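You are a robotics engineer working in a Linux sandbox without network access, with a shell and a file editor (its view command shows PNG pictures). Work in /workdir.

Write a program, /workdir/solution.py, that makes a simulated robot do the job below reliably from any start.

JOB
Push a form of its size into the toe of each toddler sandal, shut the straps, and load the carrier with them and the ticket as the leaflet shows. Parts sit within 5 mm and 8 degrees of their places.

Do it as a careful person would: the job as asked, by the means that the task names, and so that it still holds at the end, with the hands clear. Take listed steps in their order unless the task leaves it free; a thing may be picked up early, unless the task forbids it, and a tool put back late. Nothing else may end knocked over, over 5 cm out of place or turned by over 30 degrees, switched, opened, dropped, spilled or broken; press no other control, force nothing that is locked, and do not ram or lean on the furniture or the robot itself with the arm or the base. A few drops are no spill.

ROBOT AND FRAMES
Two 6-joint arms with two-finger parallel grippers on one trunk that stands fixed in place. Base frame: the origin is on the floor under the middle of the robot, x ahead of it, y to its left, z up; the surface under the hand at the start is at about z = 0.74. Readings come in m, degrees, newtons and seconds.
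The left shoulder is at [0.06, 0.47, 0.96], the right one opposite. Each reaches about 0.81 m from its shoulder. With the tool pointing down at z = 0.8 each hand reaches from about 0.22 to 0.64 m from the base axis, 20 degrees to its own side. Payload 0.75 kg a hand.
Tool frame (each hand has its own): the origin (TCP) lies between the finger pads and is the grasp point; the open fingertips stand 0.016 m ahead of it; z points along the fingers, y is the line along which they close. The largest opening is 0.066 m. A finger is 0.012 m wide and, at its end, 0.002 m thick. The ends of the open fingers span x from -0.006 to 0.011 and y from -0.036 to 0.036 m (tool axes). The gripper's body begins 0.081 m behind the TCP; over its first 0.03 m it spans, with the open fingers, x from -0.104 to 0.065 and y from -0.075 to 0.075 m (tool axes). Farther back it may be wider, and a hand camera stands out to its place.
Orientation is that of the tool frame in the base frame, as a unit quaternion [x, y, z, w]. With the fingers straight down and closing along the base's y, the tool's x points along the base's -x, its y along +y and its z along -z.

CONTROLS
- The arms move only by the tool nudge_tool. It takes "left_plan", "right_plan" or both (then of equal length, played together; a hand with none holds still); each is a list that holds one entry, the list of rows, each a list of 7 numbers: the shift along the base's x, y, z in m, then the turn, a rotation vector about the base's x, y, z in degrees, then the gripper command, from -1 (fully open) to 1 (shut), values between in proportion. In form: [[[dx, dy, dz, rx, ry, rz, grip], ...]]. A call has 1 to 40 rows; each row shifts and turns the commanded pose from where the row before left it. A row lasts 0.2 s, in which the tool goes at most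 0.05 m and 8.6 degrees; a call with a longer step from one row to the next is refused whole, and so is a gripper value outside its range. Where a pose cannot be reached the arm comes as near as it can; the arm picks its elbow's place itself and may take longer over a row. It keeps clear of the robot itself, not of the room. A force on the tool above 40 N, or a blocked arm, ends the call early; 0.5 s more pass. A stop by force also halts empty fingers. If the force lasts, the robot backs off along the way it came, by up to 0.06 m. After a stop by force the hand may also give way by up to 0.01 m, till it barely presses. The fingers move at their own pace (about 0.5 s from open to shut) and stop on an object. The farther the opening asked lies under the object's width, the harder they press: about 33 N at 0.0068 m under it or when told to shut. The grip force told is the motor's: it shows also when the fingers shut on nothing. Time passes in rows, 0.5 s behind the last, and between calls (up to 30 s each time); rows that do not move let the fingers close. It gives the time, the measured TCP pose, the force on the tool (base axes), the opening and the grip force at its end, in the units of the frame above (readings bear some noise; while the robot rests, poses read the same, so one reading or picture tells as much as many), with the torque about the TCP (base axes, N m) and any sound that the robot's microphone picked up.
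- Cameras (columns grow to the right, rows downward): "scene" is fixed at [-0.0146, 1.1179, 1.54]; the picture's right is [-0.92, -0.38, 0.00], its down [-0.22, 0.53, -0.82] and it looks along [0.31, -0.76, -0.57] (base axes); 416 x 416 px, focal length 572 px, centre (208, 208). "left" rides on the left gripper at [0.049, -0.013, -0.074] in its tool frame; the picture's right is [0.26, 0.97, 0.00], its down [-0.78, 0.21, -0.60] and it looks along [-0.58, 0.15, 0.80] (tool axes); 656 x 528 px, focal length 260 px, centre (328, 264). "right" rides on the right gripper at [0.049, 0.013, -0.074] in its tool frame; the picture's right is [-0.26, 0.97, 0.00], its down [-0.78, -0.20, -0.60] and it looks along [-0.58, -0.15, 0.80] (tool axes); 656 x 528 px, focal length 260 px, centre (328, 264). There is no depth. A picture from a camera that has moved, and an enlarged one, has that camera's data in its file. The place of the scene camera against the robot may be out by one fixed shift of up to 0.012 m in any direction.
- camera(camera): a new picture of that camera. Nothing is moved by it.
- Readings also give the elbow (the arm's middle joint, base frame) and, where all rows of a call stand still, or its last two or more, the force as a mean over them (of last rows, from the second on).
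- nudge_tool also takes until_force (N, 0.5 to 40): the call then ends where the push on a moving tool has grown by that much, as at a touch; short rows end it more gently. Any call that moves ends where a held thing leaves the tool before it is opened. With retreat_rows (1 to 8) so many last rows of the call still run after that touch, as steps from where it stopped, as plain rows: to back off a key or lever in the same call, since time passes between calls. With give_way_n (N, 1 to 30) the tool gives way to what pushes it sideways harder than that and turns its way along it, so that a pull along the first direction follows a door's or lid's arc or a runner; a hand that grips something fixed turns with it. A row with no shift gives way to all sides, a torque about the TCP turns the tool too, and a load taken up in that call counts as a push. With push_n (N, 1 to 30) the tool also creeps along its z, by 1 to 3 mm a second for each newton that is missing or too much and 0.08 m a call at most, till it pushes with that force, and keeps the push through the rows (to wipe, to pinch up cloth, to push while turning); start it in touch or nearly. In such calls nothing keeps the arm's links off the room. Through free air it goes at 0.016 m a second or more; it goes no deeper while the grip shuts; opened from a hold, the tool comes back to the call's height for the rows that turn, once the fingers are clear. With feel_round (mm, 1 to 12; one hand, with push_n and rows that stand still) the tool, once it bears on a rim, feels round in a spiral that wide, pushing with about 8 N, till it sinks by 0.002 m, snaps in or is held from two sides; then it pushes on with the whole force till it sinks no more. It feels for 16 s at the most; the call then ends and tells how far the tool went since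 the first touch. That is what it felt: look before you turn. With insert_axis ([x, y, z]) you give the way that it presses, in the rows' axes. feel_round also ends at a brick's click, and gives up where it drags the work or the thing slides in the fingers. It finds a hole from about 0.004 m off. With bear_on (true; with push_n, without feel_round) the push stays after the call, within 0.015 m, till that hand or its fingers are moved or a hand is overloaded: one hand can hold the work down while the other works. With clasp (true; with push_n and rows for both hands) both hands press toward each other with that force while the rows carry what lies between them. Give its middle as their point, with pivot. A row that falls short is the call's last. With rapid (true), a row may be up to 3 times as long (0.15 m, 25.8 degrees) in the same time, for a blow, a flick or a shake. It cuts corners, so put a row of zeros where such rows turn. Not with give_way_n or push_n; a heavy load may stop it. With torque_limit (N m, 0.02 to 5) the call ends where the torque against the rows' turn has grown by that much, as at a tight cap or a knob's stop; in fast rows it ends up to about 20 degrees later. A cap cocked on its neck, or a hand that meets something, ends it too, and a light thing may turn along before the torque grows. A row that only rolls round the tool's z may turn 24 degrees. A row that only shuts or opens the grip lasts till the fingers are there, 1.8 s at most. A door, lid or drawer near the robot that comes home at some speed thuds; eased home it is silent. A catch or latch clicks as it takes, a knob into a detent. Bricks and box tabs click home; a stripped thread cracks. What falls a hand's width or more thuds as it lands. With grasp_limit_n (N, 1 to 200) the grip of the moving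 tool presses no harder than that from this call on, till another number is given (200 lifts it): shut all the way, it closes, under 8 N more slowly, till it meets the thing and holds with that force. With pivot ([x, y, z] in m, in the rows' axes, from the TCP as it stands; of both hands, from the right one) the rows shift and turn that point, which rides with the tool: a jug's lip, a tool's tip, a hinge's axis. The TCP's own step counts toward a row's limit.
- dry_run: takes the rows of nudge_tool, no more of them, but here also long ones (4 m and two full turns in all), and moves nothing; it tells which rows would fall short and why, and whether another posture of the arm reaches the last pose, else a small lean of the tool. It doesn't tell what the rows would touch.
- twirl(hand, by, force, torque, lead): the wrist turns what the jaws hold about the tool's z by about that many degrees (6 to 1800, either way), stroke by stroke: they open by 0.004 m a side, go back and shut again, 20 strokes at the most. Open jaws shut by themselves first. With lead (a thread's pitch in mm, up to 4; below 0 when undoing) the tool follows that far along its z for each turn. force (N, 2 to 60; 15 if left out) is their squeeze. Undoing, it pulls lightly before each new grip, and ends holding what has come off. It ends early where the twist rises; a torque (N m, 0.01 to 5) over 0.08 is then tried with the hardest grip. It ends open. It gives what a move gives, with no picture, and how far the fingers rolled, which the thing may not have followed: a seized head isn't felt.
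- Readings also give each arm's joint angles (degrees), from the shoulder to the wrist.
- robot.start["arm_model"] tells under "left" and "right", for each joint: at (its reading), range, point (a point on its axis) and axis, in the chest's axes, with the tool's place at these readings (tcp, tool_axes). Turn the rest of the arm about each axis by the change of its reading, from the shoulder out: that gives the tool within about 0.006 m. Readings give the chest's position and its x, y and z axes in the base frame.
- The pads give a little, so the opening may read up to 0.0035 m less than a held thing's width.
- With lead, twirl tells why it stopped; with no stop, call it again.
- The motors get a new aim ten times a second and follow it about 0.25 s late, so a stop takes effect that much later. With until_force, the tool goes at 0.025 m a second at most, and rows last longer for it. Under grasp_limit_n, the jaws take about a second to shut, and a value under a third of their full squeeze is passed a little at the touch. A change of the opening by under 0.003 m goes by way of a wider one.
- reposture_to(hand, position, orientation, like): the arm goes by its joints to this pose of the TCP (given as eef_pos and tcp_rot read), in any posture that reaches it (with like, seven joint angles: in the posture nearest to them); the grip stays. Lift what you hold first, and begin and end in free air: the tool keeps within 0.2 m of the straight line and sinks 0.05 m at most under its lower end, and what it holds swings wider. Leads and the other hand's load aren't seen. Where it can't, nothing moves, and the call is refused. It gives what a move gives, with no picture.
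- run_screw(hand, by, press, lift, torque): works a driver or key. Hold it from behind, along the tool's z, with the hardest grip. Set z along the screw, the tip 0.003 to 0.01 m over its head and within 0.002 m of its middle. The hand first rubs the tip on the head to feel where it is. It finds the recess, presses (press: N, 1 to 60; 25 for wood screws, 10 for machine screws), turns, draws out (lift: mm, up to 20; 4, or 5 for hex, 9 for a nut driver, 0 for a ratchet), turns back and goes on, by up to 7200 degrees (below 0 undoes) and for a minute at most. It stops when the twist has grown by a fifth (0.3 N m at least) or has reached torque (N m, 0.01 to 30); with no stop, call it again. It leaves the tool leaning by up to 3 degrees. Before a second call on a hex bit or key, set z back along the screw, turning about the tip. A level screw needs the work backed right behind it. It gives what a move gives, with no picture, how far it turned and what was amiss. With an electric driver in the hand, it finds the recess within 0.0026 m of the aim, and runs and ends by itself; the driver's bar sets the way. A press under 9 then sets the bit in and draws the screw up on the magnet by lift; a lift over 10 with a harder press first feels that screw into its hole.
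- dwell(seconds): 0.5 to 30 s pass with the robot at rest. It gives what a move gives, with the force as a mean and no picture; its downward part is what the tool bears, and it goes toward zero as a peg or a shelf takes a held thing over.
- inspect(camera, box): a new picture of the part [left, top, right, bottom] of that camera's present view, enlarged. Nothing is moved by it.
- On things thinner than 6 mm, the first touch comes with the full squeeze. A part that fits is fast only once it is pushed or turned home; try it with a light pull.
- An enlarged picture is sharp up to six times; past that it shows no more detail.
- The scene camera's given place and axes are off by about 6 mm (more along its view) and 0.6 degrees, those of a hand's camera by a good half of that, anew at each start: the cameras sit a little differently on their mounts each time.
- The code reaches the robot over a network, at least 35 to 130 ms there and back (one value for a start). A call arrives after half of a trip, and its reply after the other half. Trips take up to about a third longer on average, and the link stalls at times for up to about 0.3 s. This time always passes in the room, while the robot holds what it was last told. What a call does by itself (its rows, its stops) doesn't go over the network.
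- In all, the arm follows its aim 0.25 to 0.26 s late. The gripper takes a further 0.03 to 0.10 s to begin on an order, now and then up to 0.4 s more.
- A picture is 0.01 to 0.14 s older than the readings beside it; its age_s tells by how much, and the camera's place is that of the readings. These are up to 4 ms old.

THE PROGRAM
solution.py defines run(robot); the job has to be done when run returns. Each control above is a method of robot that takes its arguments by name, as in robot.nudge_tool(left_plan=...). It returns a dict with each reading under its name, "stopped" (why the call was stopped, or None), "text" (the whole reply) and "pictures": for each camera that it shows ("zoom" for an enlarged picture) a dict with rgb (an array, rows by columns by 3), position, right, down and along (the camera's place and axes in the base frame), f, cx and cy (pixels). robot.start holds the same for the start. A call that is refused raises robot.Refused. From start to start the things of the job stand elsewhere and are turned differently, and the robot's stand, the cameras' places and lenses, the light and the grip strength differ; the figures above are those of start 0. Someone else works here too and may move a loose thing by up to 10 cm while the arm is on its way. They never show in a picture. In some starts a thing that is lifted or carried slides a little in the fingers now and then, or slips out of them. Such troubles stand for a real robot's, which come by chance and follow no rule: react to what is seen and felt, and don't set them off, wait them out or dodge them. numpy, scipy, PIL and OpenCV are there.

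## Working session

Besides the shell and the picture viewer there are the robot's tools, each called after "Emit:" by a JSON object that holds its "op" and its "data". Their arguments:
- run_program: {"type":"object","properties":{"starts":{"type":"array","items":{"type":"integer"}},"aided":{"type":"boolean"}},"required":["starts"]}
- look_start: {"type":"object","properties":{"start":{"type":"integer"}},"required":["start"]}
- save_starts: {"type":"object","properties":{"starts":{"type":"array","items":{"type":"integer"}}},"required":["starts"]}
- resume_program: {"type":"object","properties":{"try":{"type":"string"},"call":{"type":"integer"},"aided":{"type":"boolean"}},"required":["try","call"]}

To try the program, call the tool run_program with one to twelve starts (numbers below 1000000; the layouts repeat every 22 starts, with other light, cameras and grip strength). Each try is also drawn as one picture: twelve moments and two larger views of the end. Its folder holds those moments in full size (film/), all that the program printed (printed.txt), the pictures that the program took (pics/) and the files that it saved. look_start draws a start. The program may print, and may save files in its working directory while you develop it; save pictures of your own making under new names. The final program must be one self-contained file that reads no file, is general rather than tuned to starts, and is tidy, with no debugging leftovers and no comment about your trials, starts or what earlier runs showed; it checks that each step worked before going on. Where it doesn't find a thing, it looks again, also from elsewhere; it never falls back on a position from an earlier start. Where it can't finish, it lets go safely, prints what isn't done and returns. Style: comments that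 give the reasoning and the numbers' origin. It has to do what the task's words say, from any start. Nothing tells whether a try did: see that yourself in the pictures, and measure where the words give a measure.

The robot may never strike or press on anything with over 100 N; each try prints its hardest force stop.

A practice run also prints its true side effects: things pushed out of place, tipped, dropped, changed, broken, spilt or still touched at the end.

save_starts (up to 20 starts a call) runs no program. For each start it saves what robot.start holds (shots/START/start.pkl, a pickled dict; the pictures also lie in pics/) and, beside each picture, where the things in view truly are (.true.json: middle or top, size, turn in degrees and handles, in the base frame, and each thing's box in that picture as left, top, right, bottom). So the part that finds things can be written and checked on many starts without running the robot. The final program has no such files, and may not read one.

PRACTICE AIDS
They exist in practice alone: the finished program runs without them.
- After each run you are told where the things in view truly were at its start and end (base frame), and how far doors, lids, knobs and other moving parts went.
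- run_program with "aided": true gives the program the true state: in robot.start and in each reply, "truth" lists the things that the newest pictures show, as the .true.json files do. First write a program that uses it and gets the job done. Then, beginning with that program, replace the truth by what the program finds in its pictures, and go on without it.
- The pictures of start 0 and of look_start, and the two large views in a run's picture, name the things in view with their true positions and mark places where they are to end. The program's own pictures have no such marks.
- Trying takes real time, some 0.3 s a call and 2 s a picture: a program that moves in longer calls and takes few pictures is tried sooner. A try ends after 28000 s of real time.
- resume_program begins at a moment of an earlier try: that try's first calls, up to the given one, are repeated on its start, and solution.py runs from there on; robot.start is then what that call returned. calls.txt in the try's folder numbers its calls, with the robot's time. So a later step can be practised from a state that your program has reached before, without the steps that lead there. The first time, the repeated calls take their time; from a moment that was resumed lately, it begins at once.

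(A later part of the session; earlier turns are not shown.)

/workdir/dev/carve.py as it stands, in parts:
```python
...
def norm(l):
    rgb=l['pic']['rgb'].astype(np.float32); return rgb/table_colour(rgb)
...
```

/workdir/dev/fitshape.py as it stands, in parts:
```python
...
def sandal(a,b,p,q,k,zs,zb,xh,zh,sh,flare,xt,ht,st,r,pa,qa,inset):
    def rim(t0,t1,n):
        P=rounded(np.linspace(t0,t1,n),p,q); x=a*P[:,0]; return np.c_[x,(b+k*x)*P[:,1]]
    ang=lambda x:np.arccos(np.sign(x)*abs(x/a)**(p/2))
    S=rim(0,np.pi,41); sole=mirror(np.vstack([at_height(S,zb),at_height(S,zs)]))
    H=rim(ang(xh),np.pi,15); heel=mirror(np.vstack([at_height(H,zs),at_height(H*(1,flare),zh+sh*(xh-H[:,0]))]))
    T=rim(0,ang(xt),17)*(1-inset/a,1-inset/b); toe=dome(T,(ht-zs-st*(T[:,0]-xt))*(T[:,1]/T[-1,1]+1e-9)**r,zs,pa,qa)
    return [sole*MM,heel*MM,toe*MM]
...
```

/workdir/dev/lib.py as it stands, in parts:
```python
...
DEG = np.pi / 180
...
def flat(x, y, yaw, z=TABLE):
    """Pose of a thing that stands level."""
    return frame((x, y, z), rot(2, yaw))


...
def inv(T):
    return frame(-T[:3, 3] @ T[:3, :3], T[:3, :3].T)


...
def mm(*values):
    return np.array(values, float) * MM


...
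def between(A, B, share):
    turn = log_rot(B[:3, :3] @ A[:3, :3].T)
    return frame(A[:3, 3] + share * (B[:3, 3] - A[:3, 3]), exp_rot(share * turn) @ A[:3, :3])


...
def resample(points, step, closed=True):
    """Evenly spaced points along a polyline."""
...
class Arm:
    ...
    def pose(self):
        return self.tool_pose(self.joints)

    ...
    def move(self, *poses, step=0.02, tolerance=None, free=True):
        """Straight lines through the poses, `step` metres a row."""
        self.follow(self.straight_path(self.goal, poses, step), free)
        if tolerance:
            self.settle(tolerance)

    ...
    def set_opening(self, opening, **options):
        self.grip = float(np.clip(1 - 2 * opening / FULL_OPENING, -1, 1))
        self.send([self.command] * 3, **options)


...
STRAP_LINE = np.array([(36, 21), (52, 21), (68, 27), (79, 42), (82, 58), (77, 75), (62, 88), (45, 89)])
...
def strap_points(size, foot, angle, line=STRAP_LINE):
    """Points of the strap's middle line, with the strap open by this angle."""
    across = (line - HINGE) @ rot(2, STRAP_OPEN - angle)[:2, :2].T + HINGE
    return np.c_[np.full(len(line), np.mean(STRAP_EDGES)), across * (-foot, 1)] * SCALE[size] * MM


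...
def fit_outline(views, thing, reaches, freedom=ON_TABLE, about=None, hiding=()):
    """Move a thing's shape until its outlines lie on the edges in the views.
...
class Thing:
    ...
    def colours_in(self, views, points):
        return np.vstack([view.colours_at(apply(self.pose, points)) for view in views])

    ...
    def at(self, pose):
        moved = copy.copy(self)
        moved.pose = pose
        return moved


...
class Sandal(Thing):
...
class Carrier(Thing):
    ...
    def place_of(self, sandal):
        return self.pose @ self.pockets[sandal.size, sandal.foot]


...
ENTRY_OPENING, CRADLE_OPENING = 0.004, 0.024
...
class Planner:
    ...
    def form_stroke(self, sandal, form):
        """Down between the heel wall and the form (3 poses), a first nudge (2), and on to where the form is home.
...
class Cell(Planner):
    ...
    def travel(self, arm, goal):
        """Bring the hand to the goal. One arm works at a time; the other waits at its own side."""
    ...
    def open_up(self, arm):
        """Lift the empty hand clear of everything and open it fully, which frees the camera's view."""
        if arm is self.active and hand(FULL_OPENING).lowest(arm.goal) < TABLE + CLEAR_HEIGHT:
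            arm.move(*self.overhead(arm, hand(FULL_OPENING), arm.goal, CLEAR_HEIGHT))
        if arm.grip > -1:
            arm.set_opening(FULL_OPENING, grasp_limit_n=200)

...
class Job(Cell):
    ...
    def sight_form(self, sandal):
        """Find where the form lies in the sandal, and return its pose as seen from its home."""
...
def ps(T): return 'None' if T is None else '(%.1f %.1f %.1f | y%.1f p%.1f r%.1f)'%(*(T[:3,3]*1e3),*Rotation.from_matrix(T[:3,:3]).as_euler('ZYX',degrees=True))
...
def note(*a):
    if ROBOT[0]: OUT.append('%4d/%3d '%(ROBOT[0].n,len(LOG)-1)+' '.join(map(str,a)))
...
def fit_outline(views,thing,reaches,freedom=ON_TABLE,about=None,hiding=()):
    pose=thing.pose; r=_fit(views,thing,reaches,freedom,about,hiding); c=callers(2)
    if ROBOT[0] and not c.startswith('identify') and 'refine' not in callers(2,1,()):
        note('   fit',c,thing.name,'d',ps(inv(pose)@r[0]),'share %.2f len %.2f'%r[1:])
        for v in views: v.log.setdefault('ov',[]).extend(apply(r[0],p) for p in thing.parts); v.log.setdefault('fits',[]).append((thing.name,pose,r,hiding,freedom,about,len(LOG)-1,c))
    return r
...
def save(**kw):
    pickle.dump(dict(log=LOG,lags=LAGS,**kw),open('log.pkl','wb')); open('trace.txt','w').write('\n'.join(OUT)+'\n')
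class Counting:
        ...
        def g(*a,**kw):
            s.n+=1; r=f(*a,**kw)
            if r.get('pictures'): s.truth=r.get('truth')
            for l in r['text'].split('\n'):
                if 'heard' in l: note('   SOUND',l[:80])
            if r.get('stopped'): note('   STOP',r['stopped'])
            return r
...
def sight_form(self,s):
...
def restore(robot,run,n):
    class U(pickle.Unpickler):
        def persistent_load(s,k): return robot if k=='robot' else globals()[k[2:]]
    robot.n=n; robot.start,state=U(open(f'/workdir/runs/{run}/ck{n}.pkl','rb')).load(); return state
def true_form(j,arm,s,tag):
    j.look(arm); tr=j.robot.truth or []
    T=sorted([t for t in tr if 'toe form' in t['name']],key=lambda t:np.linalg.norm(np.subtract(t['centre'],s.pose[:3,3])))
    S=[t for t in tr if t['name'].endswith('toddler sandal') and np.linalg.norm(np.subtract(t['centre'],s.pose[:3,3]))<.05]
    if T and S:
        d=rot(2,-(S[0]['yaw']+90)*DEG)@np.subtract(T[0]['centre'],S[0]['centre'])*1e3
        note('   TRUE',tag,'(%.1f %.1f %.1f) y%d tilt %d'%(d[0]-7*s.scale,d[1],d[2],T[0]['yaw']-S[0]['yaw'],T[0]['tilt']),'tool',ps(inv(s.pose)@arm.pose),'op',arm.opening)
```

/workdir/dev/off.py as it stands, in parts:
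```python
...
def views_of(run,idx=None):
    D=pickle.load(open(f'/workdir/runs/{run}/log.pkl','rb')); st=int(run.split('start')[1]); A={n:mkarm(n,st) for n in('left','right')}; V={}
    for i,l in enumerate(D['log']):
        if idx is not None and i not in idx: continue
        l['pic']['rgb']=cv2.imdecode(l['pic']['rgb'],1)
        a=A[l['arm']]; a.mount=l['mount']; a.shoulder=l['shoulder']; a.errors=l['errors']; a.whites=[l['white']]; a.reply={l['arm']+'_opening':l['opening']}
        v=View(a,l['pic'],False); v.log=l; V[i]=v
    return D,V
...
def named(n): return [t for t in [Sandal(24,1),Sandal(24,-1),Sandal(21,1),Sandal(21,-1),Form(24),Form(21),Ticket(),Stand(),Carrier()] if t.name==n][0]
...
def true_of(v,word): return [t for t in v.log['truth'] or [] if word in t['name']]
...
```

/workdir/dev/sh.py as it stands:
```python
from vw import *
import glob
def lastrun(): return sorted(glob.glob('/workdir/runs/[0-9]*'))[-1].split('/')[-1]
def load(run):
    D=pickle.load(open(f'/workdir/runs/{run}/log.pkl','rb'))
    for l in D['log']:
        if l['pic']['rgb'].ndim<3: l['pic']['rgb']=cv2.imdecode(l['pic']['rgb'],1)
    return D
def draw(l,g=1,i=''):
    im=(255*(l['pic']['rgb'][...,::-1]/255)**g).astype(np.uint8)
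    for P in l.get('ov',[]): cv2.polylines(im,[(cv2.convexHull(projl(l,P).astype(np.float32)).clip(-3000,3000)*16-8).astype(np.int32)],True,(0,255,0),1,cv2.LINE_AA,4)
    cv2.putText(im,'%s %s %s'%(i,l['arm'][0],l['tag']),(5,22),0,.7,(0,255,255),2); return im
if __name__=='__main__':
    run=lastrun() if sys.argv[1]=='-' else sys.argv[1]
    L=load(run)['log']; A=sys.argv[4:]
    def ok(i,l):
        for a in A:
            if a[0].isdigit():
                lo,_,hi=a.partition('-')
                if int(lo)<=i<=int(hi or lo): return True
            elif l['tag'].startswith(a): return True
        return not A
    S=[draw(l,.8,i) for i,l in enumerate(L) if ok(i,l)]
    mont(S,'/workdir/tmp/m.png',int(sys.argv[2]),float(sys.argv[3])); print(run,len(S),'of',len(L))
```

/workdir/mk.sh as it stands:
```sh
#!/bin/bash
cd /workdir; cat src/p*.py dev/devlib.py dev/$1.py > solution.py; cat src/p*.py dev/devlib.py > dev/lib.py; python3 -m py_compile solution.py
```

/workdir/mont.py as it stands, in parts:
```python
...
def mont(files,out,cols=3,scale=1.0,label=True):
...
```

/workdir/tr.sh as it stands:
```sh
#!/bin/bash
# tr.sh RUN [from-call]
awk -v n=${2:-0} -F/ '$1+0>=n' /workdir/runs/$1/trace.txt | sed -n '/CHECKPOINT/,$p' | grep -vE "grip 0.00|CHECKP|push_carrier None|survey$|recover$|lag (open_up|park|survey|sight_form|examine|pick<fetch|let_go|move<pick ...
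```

View /workdir/tmp/m1.png

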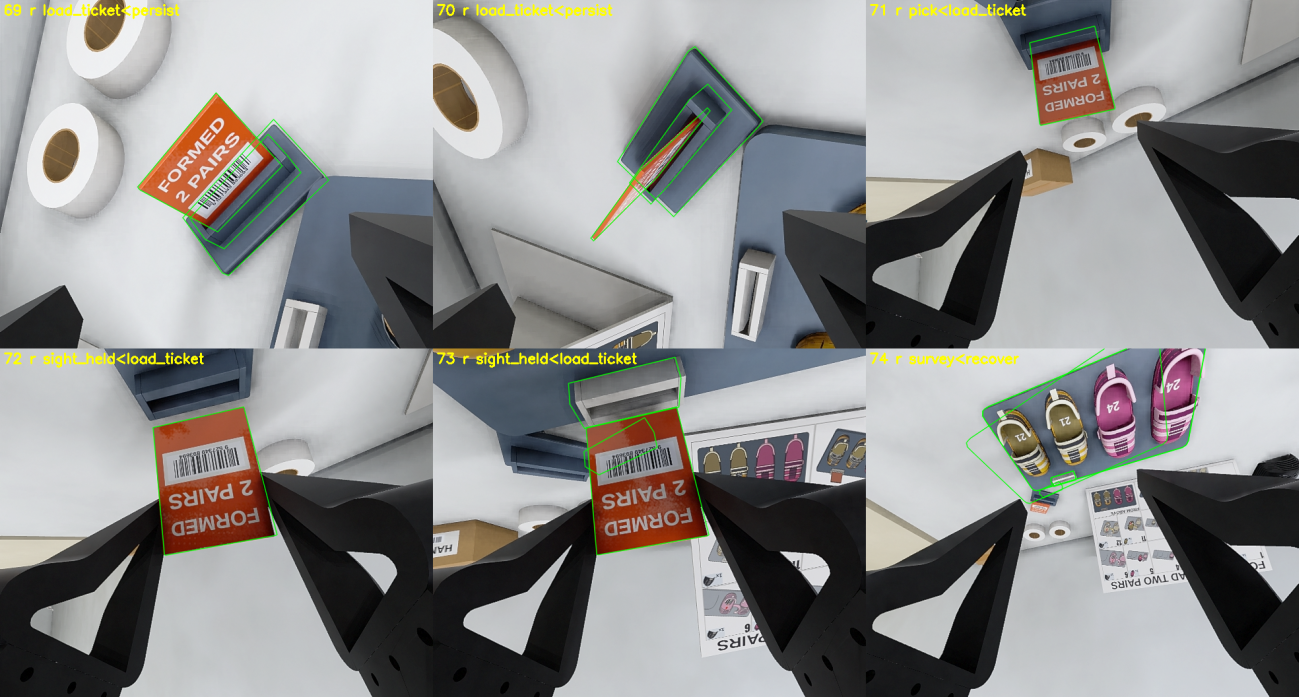

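View /workdir/tmp/m.png

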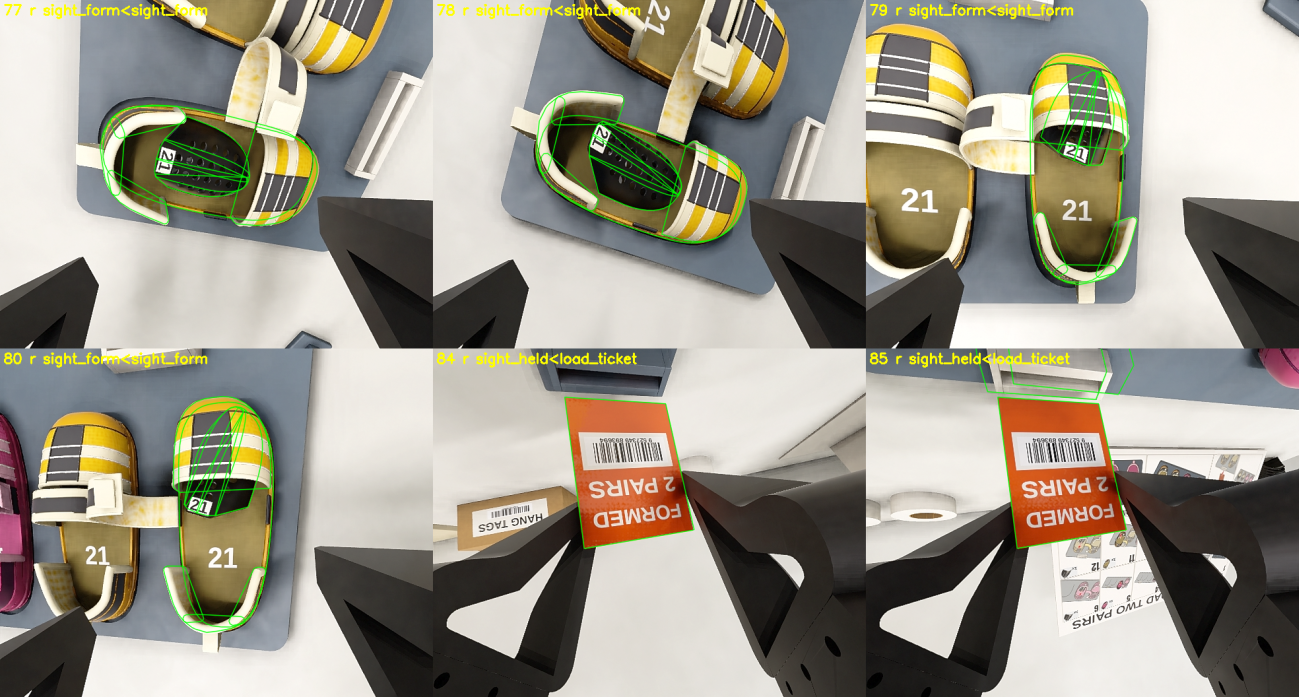

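```bash
cd /workdir; grep CHECK runs/032_start10/trace.txt | tail -4; grep CHECK runs/032_start8/trace.txt | tail -1; cat > dev/e16.py <<'EOF'
RESUME=('032_start10',409)
def run(robot):
    robot=Counting(robot); j=None
    try:
        j,k0=restore(robot,*RESUME); note('CHECKPOINT'); self=j; sandal=j.sandals[k0//4]; form=sandal.form
        self.sight_form(sandal)
        _, arm, way = self.form_stroke(sandal, form)
        self.open_up(arm); arm.set_opening(ENTRY_OPENING); self.travel(arm, way[0])
        arm.move(way[1], step=0.006, tolerance=0.0013)
        for k in range(2,9):
            if k==5: arm.set_opening(CRADLE_OPENING*sandal.scale); true_form(j,arm,sandal,'open')
            if k>2: arm.move(between(way[k-1],way[k],.5), step=0.003, free=False); true_form(j,arm,sandal,k-.5)
            arm.move(way[k], step=0.003, free=False); true_form(j,arm,sandal,k)
    except Exception as e: print('FAILED',repr(e)); note(traceback.format_exc())
    finally: save(errors=[a.errors for a in j.arms],carrier=j.carrier.pose)
EOF
./mk.sh e16
```

```text
 379/ 73 CHECKPOINT 379 insert_form
 409/ 76 CHECKPOINT 409 push_form
 429/ 80 CHECKPOINT 429 shut_strap
 437/ 80 CHECKPOINT 437 load_ticket
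 397/ 68 CHECKPOINT 397 load_ticket
```

Emit:
{"op": "resume_program", "data": {"try": "032_start10", "call": 409, "aided": true}}

```text
start 10: the program ran to its end; ended at 1180 s after 39 calls; force stops 0; side effects: st form yellow r is still touched; picture: runs/033_start10/film.png
truly, at the start (base frame, m): sandal carrier middle [0.511, 0.13, 0.754], turned -90.0 degrees; pink left toddler sandal middle [0.38, -0.233, 0.77], turned -31.0 degrees; large toe form middle [0.345, 0.327, 0.757], turned 169.0 degrees; pink right toddler sandal middle [0.538, 0.462, 0.77], turned 79.0 degrees; large toe form middle [0.308, 0.059, 0.757], turned 0.0 degrees; yellow left toddler sandal middle [0.526, -0.249, 0.767], turned 6.0 degrees; small toe form middle [0.326, 0.166, 0.756], turned -53.0 degrees; yellow right toddler sandal middle [0.324, 0.512, 0.767], turned -121.0 degrees; small toe form middle [0.289, -0.05, 0.756], turned 23.0 degrees; lot ticket middle [0.649, -0.228, 0.785], turned -109.0 degrees; pink right toddler sandal strap middle [0.511, 0.403, 0.796], turned to 95.1 degrees (shut 0.0, open 125.0); yellow right toddler sandal strap middle [0.365, 0.554, 0.79], turned to 95.1 degrees (shut 0.0, open 125.0); pink left toddler sandal strap middle [0.442, -0.252, 0.797], turned to 95.1 degrees (shut 0.0, open 125.0); yellow left toddler sandal strap middle [0.581, -0.229, 0.791], turned to 95.1 degrees (shut 0.0, open 125.0)
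truly, at the end (base frame, m): sandal carrier middle [0.512, 0.13, 0.754], turned -90.0 degrees; pink left toddler sandal middle [0.495, 0.289, 0.778], turned -92.0 degrees; large toe form middle [0.541, 0.286, 0.779], turned -85.0 degrees; pink right toddler sandal middle [0.495, 0.176, 0.778], turned -90.0 degrees; yellow left toddler sandal middle [0.487, 0.072, 0.775], turned -90.0 degrees; small toe form middle [0.529, 0.071, 0.775], turned -91.0 degrees; yellow right toddler sandal middle [0.486, -0.029, 0.775], turned -89.0 degrees; small toe form middle [0.528, -0.029, 0.775], turned -90.0 degrees; lot ticket middle [0.649, -0.228, 0.785], turned -109.0 degrees; yellow right toddler sandal strap middle [0.499, 0.028, 0.798], turned to 96.0 degrees (shut 0.0, open 125.0); yellow left toddler sandal strap middle [0.5, 0.074, 0.79], turned to -0.0 degrees (shut 0.0, open 125.0); pink right toddler sandal strap middle [0.51, 0.174, 0.795], turned to -0.0 degrees (shut 0.0, open 125.0); ticket stand middle [0.649, -0.228, 0.752], turned -109.0 degrees; pink left toddler sandal strap middle [0.51, 0.291, 0.795], turned to -0.0 degrees (shut 0.0, open 125.0); roll of size stickers middle [0.845, -0.16, 0.753], turned -90.0 degrees; leaflet middle [0.803, 0.229, 0.873], turned -92.0 degrees
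truly, parts that move: pink right toddler sandal strap turns from 0 (shut) to 125 (open) degrees: 95.1 at the start, -0 to 96.3 on the way, -0 at the end; yellow right toddler sandal strap turns from 0 (shut) to 125 (open) degrees: 95.1 at the start, 95.1 to 96 on the way, 96 at the end; pink left toddler sandal strap turns from 0 (shut) to 125 (open) degrees: 95.1 at the start, -0 to 96.6 on the way, -0 at the end; yellow left toddler sandal strap turns from 0 (shut) to 125 (open) degrees: 95.1 at the start, -0 to 96.5 on the way, -0 at the end
```

```bash
cd /workdir; ./tr.sh 033_start10 | grep -v lag; export OMP_NUM_THREADS=1; cd dev; python3 sh.py 033_start10 4 0.5 2-9
```

```text
 415/ 1 sight sight_form sandal 21 R d (0.2 0 0 y0.0) score 1.16 1.16
 415/ 1 form (-8.6 2.6 11.2 y-6.4 p0.0 r0) score 1.39 1.38 1.38 1.39 1.39 true (-9.2 2.1 0) y-7 tilt 0
 422/ 2 TRUE 2 (-9.2 2.1 0) y-7 tilt 0 tool (-52.3 6.1 59.3 y0.7 p9.8 r-174.7) op 0.0041
 424/ 3 TRUE 2.5 (-9.2 2.1 0) y-7 tilt 0 tool (-51.1 5.1 54.3 y0.4 p5.8 r-174.6) op 0.0041
 426/ 4 TRUE 3 (-7.2 2.0 0) y-7 tilt 0 tool (-49.2 5.5 53.7 y0.0 p1.9 r-174.9) op 0.0038
 428/ 5 TRUE 3.5 (-3.2 2.9 0) y-7 tilt 0 tool (-46.6 6.4 51.8 y-0.3 p-1.6 r-174.9) op 0.0041
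 430/ 6 TRUE 4 (0.8 2.9 0) y-8 tilt 0 tool (-43.3 5.8 48.5 y-0.8 p-5.3 r-174.7) op 0.0041
 432/ 7 TRUE open (9.8 0.7 0) y-5 tilt 0 tool (-43.4 5.9 48.7 y-0.5 p-5.3 r-174.7) op 0.021
 434/ 8 TRUE 4.5 (9.8 0.7 0) y-5 tilt 0 tool (-40.2 3.3 46.3 y-0.6 p-7.5 r-174.8) op 0.021
 436/ 9 TRUE 5 (9.8 0.7 0) y-5 tilt 0 tool (-37.2 2.3 46.3 y-0.9 p-9.9 r-175.0) op 0.021
 438/ 10 TRUE 5.5 (10.7 0.7 0) y-5 tilt 0 tool (-31.5 1.4 46.3 y-0.9 p-9.9 r-175.0) op 0.021
 440/ 11 TRUE 6 (14.7 -0.4 0) y-4 tilt 0 tool (-27.1 0.9 46.5 y-0.9 p-9.9 r-175.0) op 0.021
 442/ 12 TRUE 6.5 (20.7 -0.5 0) y-3 tilt 0 tool (-21.2 0.8 45.7 y-0.9 p-10.0 r-175.0) op 0.021
 444/ 13 TRUE 7 (25.7 -0.6 0) y-2 tilt 0 tool (-15.8 0.1 46.3 y-1.0 p-9.9 r-174.9) op 0.021
 446/ 14 TRUE 7.5 (30.7 -0.6 0) y-2 tilt 0 tool (-11.2 -0.3 46.4 y-1.0 p-9.9 r-175.0) op 0.021
 448/ 15 TRUE 8 (35.7 -0.7 0) y-1 tilt 0 tool (-5.9 -0.7 47.0 y-1.0 p-9.9 r-175.0) op 0.021
033_start10 8 of 16
```

View /workdir/tmp/m.png

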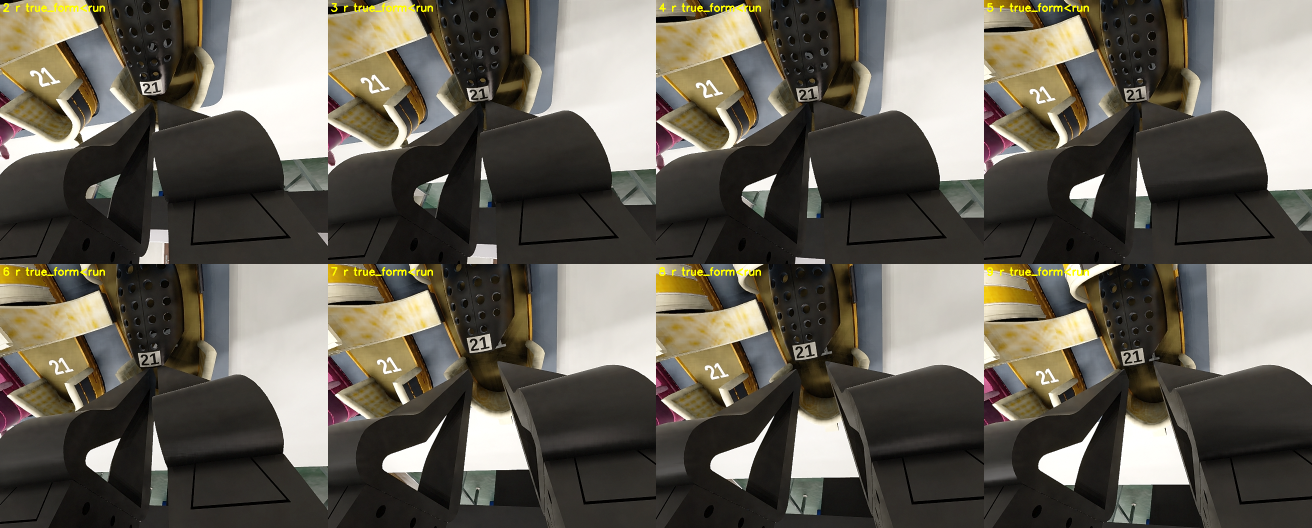

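```bash
cd /workdir; cat > tmp/q.py <<'EOF'
import sys; sys.path.insert(0,'/workdir/dev')
from off import *
D,V=views_of('032_start8',[69,70,73]); D2,V2=views_of('032_start10',[77,78,85])
S=[]
for v,c,s in [(V[70],(430,370),110),(V[73],(295,60),110),(V2[77],(590,190),110),(V2[78],(560,220),100),(V2[85],(290,50),130),(V[70],(360,180),130)]:
    im=v.log['pic']['rgb'][...,::-1]; M=np.array([[1,0,-(c[0]-s)],[0,1,-(c[1]-s)]],float)*(216/s)
    S.append(cv2.warpAffine(im,M,(432,432),flags=cv2.INTER_CUBIC))
mont(S,'/workdir/tmp/m.png',3,1)
EOF
cd dev; export OMP_NUM_THREADS=1; python3 ../tmp/q.py
```

```text
(no output)
```

View /workdir/tmp/m.png

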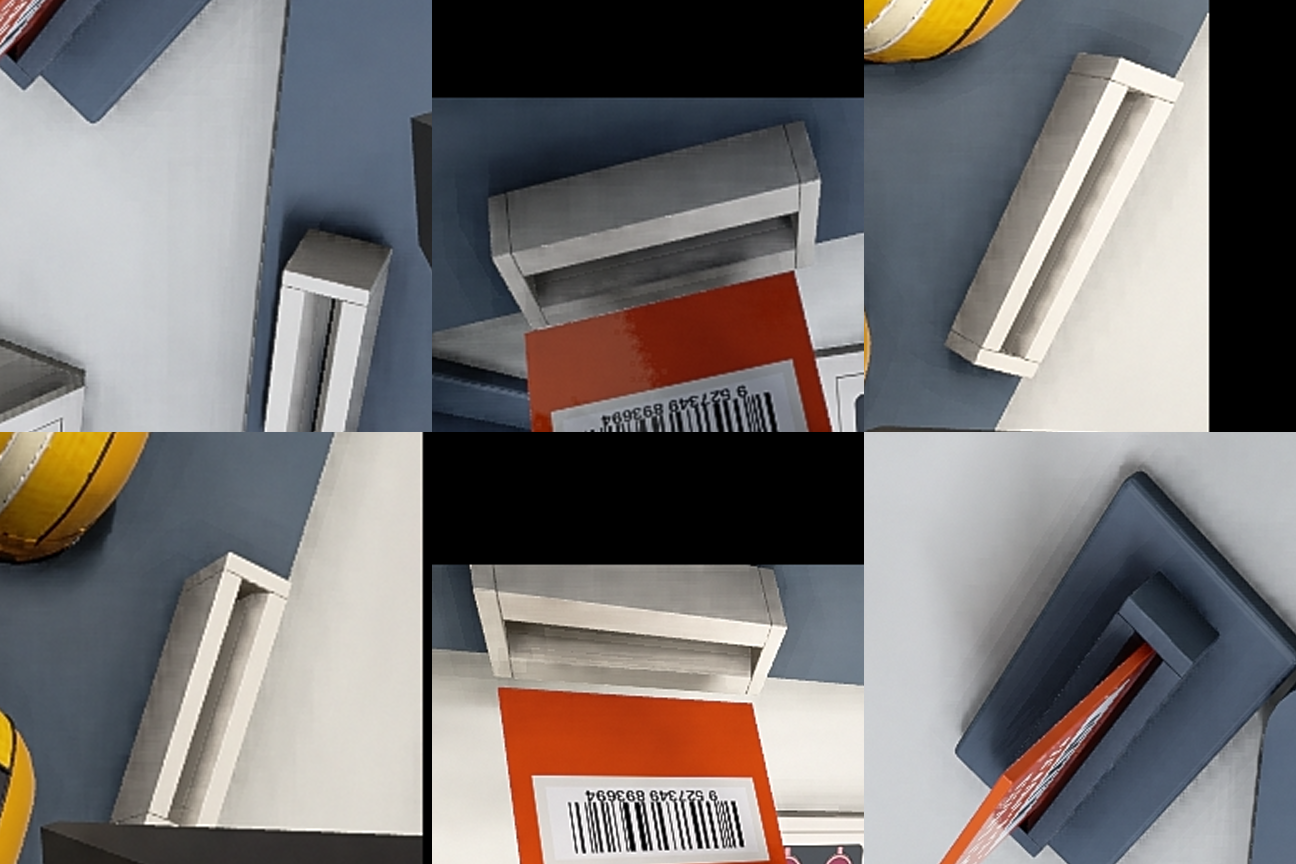

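```bash
cd /workdir; ./tr.sh 032_start8 | grep -A8 "push_carrier \["; ./tr.sh 032_start10 | grep -B3 -A8 "not where\|recover" | head -30;  grep -n "sight pick form 21" -A3 runs/032_start10/trace.txt | head -12; grep -hE "lag " runs/032_start*/trace.txt | awk '{print $3,$4}' | sed 's/ \[.*//' | sort | uniq -c | sort -rn | head -20
```

```text
 253/ 47 push_carrier [ 0. -75. 0.]
 260/ 47 lag push_carrier<insert_form [ 2.6 5.9 -1. ] [0.4 0.1 0.3] op 0.066
 261/ 47 lag push_carrier<insert_form [ 2. 3.8 -0.5] [ 0.4 -0. 0.4] op 0.066
 265/ 48 fit track_carrier<check_carrier carrier d (1.5 -13.5 0 y0.5) share 0.94 len 0.53
 265/ 48 pick right form 21 (-4.7 0 19.9 y180.0 p30.0 r180.0)
 269/ 49 sight pick form 21 d (-1.0 0.2 0 y-0.8) score 0.92 0.95
 273/ 49 grip 0.0435
 274/ 49 grip 0.0435
 274/ 49 grip 0.0435
 457/ 85 fit track_carrier<load_ticket carrier d (-3.5 0 0 y-0.9 p0.0 r0.0) share 0.15 len 0.13
 457/ 85 grip 0.0474
 457/ 85 put_down right (645.7 -231.1 746.8 y158.7 p0.1 r-0.1)
 459/ 85 lag put_down<recover [0.7 0.9 3.6] [ 0.4 -0.2 -0. ] op 0.0473
 460/ 85 STOP stopped in row 2 (right hand): the held thing left the tool; the commanded pose is now the measured one
 477/ 91 fit track_carrier<survey carrier d (0.1 -15.4 0 y0.0) share 0.92 len 2.47
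 493/ 97 load_ticket
 523/109 Traceback (most recent call last):
 File "solution.py", line 2138, in run
 j.persist(*step,tries=2)
 ~~~~~~~~~^^^^^^^^^^^^^^^
 File "solution.py", line 2006, in persist
136: 271/ 54    sight pick form 21 d (5.2 32.9 0.0 | y17.0 p-0.0 r-0.0) score -0.51 0.19
137- 271/ 54 recover
138- 271/ 54 survey
139- 282/ 57    lag survey<recover [ 1.5  1.4 -6.8] [-0.7  0.3 -0. ] op 0.0657
--
144: 291/ 61    sight pick form 21 d (-0.7 0.2 0.0 | y-0.1 p-0.0 r0.0) score 1.03 1.12
145- 295/ 61    grip 0.0444
146- 296/ 61    grip 0.0444
147- 296/ 61    grip 0.0444
--
196: 384/ 74    sight pick form 21 d (-1.0 -0.0 0.0 | y0.9 p-0.0 r-0.0) score 1.20 1.20
197- 392/ 74    grip 0.0436
     16 lag push_form<persist
     14 lag shut_strap<persist
      9 lag put_down<fetch
      9 lag insert_form<persist
      8 lag put_down<seat
      5 lag move<insert_form
      4 lag move<put_down
      4 lag calibrate<run
      3 lag survey<recover
      2 lag put_down<recover
      2 lag push_carrier<insert_form
      2 lag move<pick
      1 lag pick<load_ticket
      1 lag pick<fetch
      1 lag open_up<survey
      1 lag move<shut_strap
      1 lag move<push_form
      1 lag let_go<put_down
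      1 lag let_go<insert_form
      1 lag first_sighting<calibrate
```

```bash
cd /workdir; cat > tmp/q.py <<'EOF'
import sys; sys.path.insert(0,'/workdir/dev')
from off import *
S=[]
for run in '032_start8','032_start10':
    D,V=views_of(run)
    for i,v in V.items():
        if v.log['tag']=='sight_held<put_down' and 'sandal' in v.log['fits'][0][0]:
            f=v.log['fits'][0]; s=named(f[0]).at(f[2][0]); tc=true_of(v,'carrier')
            if not tc: print(i,'no carrier'); continue
            C=Carrier().at(flat(*tc[0]['centre'][:2],(tc[0]['yaw']+90)*DEG)); later=[l for l in D['log'][i:] if any(g[0]=='carrier' for g in l.get('fits',[]))][0]
            C=C.at([g for g in later['fits'] if g[0]=='carrier'][0][2][0])
            hid=s.placed+[p for t in Carrier.pockets for p in Sandal(*t).at(C.pose@Carrier.pockets[t]).placed if (-t[0],-t[1])<(-s.size,-s.foot)]
            p,share,l=fit_outline([v],C,(14,8,4,2),hiding=hid); print(i,s.name,ps(inv(C.pose)@p),'%.2f %.2f'%(share,l), ps(inv(C.place_of(s))@s.pose)[:20]); S.append(draw(v.log,.8,i))
mont(S,'/workdir/tmp/m.png',4,.45)
EOF
cd dev; export OMP_NUM_THREADS=1; python3 ../tmp/q.py
```

```text
19 sandal 24 L (-0.6 1.1 -0.0 | y0.1 p0.0 r-0.0) 0.96 0.30 (-27.3 -256.4 31.7 |
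21 sandal 24 L (-0.2 0.8 0.0 | y0.6 p-0.0 r0.0) 0.92 0.15 (-0.2 0.8 32.1 | y-0
32 sandal 24 R (-0.3 0.1 0.0 | y0.1 p0.0 r-0.0) 0.90 0.78 (-0.8 -1.4 31.0 | y0
45 sandal 21 L (0.0 0.0 0.0 | y0.0 p0.0 r0.0) 0.00 0.00 (1.4 -1.5 28.9 | y-0
57 sandal 21 R (0.0 0.0 0.0 | y0.0 p0.0 r0.0) 0.00 0.00 (-201.4 126.2 22.5 |
59 sandal 21 R (-0.2 0.2 -0.0 | y0.1 p0.0 r0.0) 0.83 0.61 (-0.6 -0.4 31.1 | y0
25 sandal 24 L (0.0 0.0 0.0 | y0.0 p0.0 r0.0) 0.00 0.00 (-55.9 -337.4 35.9 |
27 sandal 24 L (-2.9 -0.1 0.0 | y0.1 p0.0 r0.0) 0.85 0.12 (1.3 0.4 32.6 | y1.3
38 sandal 24 R (0.3 -0.9 0.0 | y-0.1 p0.0 r-0.0) 0.61 0.65 (0.4 -2.4 29.3 | y-1
49 sandal 21 L (0.0 0.0 0.0 | y0.0 p0.0 r0.0) 0.00 0.00 (-47.0 -122.4 36.5 |
51 sandal 21 L (-0.2 0.7 0.0 | y0.1 p-0.0 r-0.0) 0.81 0.59 (0.3 1.6 31.5 | y1.7
69 sandal 21 R (0.0 0.0 0.0 | y0.0 p0.0 r0.0) 0.00 0.00 (-153.0 527.6 22.2 |
71 sandal 21 R (1.2 -0.3 -0.0 | y-0.4 p0.0 r0.0) 0.70 0.53 (2.8 0.6 32.1 | y1.4
```

View /workdir/tmp/m.png

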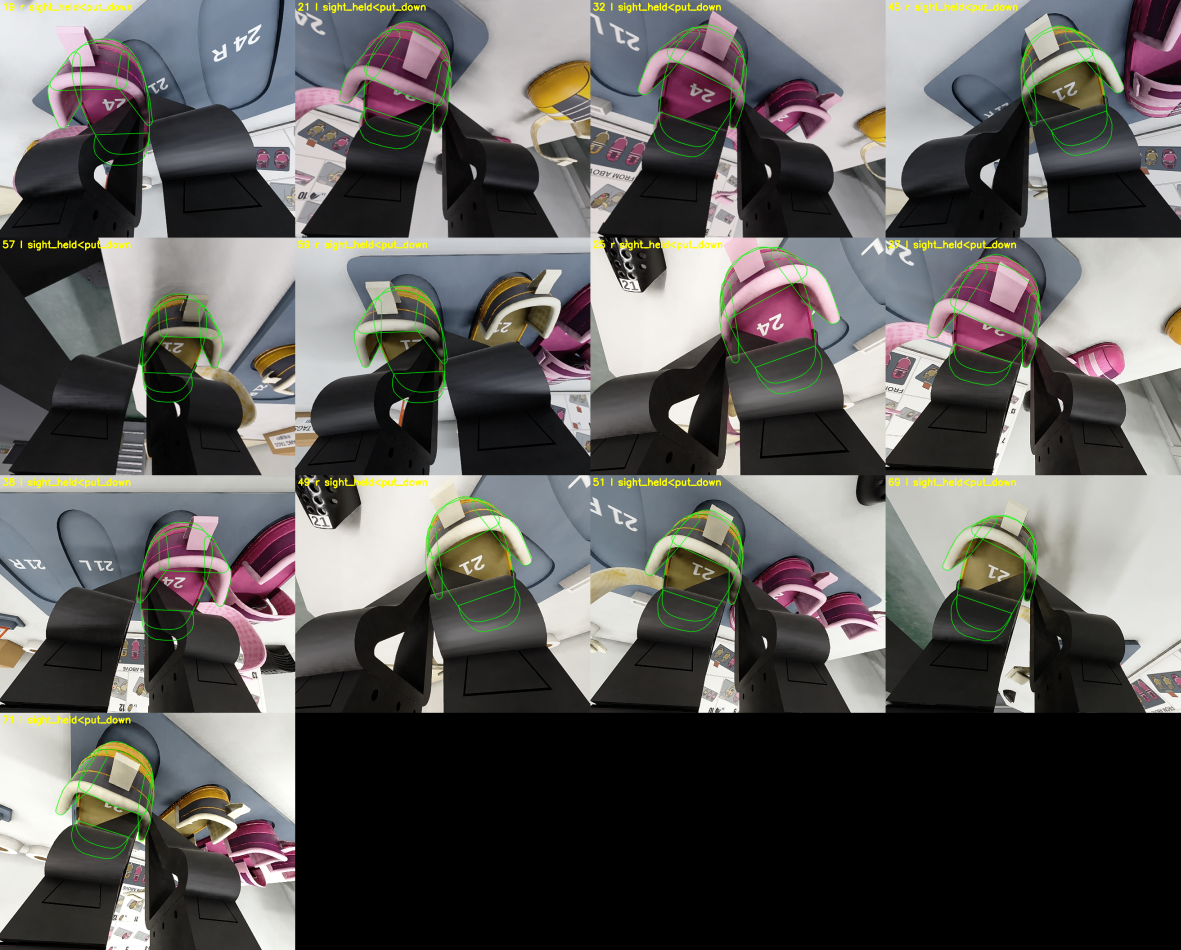

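```bash
cd /workdir; cat > tmp/q.py <<'EOF'
import sys; sys.path.insert(0,'/workdir/dev')
from off import *
def strap_angle(s,views,dbg=0):
    A=np.arange(0,126,1.); sc=[]
    line=resample(np.array(STRAP_LINE[2:],float),3,False)
    for a in A:
        P=strap_points(s.size,s.foot,a*DEG,line); pts=np.vstack([P+mm(x*s.scale,0,0) for x in (-9,-7.5,7.5,9)]); out=np.vstack([P+mm(x*s.scale,0,0) for x in (-13.5,)])
        c=s.colours_in(views,pts); o=s.colours_in(views,out)
        sc.append(np.clip(c.min(axis=1),.3,.6).mean()/.3-1 - dbg*(np.clip(o.min(axis=1),.3,.6).mean()/.3-1))
    sc=np.array(sc); return A[sc.argmax()],sc.max(),sc[0],A[sc>sc.max()-.03][[0,-1]]
S=[]
for run in '032_start8','032_start10':
    D,V=views_of(run); idx=[i for i,v in V.items() if v.log['tag'].startswith('examine')]
    for i in idx[::2]:
        vs=[V[i],V[i+1]]; f=[f for f in V[i].log['fits'] if 'sandal' in f[0]][0]; s=named(f[0]).at(f[2][0])
        T=[t for t in true_of(V[i+1],'strap') if np.linalg.norm(np.subtract(t['centre'],s.pose[:3,3]))<.09 and ('left' in t['name'])==(s.foot>0) and ('pink' in t['name'])==(s.size==24)]
        print(i,s.name,strap_angle(s,vs),strap_angle(s,vs,.5),[{k:v for k,v in t.items() if k not in('name','centre','box','size')} for t in T])
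        S+=[draw(v.log,.8,i) for v in vs]
        if s.foot<0: print('   shut',strap_angle(prev,vs),strap_angle(prev,vs,.5))
        prev=s
mont(S[:8],'/workdir/tmp/m.png',4,.5)
EOF
cd dev; export OMP_NUM_THREADS=1; python3 ../tmp/q.py
```

```text
22 sandal 24 L (np.float64(93.0), np.float32(0.83389854), np.float32(0.44835114), array([87., 95.])) (np.float64(95.0), np.float32(0.6034479), np.float32(0.24543393), array([93., 96.])) [{'handles': [[0.523, 0.127, 0.842]], 'moves': 'turns', 'axis': [1.0, 0.04, 0.0], 'pivot': [0.514, 0.148, 0.769], 'now': 97.3, 'shut_open': [0.0, 125.0]}]
33 sandal 24 R (np.float64(89.0), np.float32(0.8419323), np.float32(0.36872602), array([87., 93.])) (np.float64(90.0), np.float32(0.5971596), np.float32(0.21829492), array([ 88., 101.])) [{'handles': [[0.524, 0.124, 0.843]], 'moves': 'turns', 'axis': [-1.0, -0.03, 0.0], 'pivot': [0.516, 0.104, 0.769], 'now': 95.5, 'shut_open': [0.0, 125.0]}]
   shut (np.float64(7.0), np.float32(0.7922802), np.float32(0.71498907), array([ 4., 11.])) (np.float64(5.0), np.float32(0.6648914), np.float32(0.58947587), array([4., 8.]))
46 sandal 21 L (np.float64(90.0), np.float32(0.74972224), np.float32(0.22478509), array([88., 94.])) (np.float64(97.0), np.float32(0.54129666), np.float32(0.1606543), array([ 91., 100.])) [{'handles': [[0.52, -0.082, 0.833]], 'moves': 'turns', 'axis': [1.0, 0.03, 0.0], 'pivot': [0.512, -0.065, 0.767], 'now': 95.5, 'shut_open': [0.0, 125.0]}]
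60 sandal 21 R (np.float64(94.0), np.float32(0.72009325), np.float32(0.31944704), array([90., 96.])) (np.float64(97.0), np.float32(0.53995377), np.float32(0.2054882), array([90., 98.])) [{'handles': [[0.525, -0.173, 0.833]], 'moves': 'turns', 'axis': [-1.0, -0.03, 0.0], 'pivot': [0.518, -0.191, 0.767], 'now': 96.3, 'shut_open': [0.0, 125.0]}]
   shut (np.float64(48.0), np.float32(0.51538837), np.float32(0.15612745), array([45., 71.])) (np.float64(46.0), np.float32(0.46175724), np.float32(0.12567198), array([46., 61.]))
28 sandal 24 L (np.float64(93.0), np.float32(0.848552), np.float32(0.41773987), array([85., 94.])) (np.float64(95.0), np.float32(0.5983922), np.float32(0.23844695), array([93., 95.])) [{'handles': [[0.509, 0.231, 0.843]], 'moves': 'turns', 'axis': [1.0, 0.0, 0.0], 'pivot': [0.5, 0.251, 0.769], 'now': 96.3, 'shut_open': [0.0, 125.0]}]
39 sandal 24 R (np.float64(90.0), np.float32(0.82445455), np.float32(0.4421432), array([86., 94.])) (np.float64(101.0), np.float32(0.6150431), np.float32(0.24862069), array([ 89., 101.])) [{'handles': [[0.508, 0.231, 0.843]], 'moves': 'turns', 'axis': [-1.0, 0.0, 0.0], 'pivot': [0.5, 0.211, 0.769], 'now': 96.0, 'shut_open': [0.0, 125.0]}]
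   shut (np.float64(29.0), np.float32(0.69205105), np.float32(0.6273972), array([28., 49.])) (np.float64(1.0), np.float32(0.51849866), np.float32(0.5013444), array([0., 4.]))
52 sandal 21 L (np.float64(96.0), np.float32(0.8252312), np.float32(0.30131972), array([89., 97.])) (np.float64(97.0), np.float32(0.6481722), np.float32(0.17765105), array([96., 97.])) [{'handles': [[0.5, 0.022, 0.833]], 'moves': 'turns', 'axis': [1.0, 0.01, 0.0], 'pivot': [0.492, 0.04, 0.767], 'now': 96.4, 'shut_open': [0.0, 125.0]}]
72 sandal 21 R (np.float64(92.0), np.float32(0.8067105), np.float32(0.39698088), array([88., 94.])) (np.float64(96.0), np.float32(0.5872909), np.float32(0.28917181), array([ 92., 100.])) [{'handles': [[0.499, 0.02, 0.833]], 'moves': 'turns', 'axis': [-1.0, -0.01, 0.0], 'pivot': [0.492, 0.002, 0.767], 'now': 95.8, 'shut_open': [0.0, 125.0]}]
   shut (np.float64(3.0), np.float32(0.73269224), np.float32(0.7012931), array([2., 5.])) (np.float64(3.0), np.float32(0.6856533), np.float32(0.65471154), array([2., 3.]))
```

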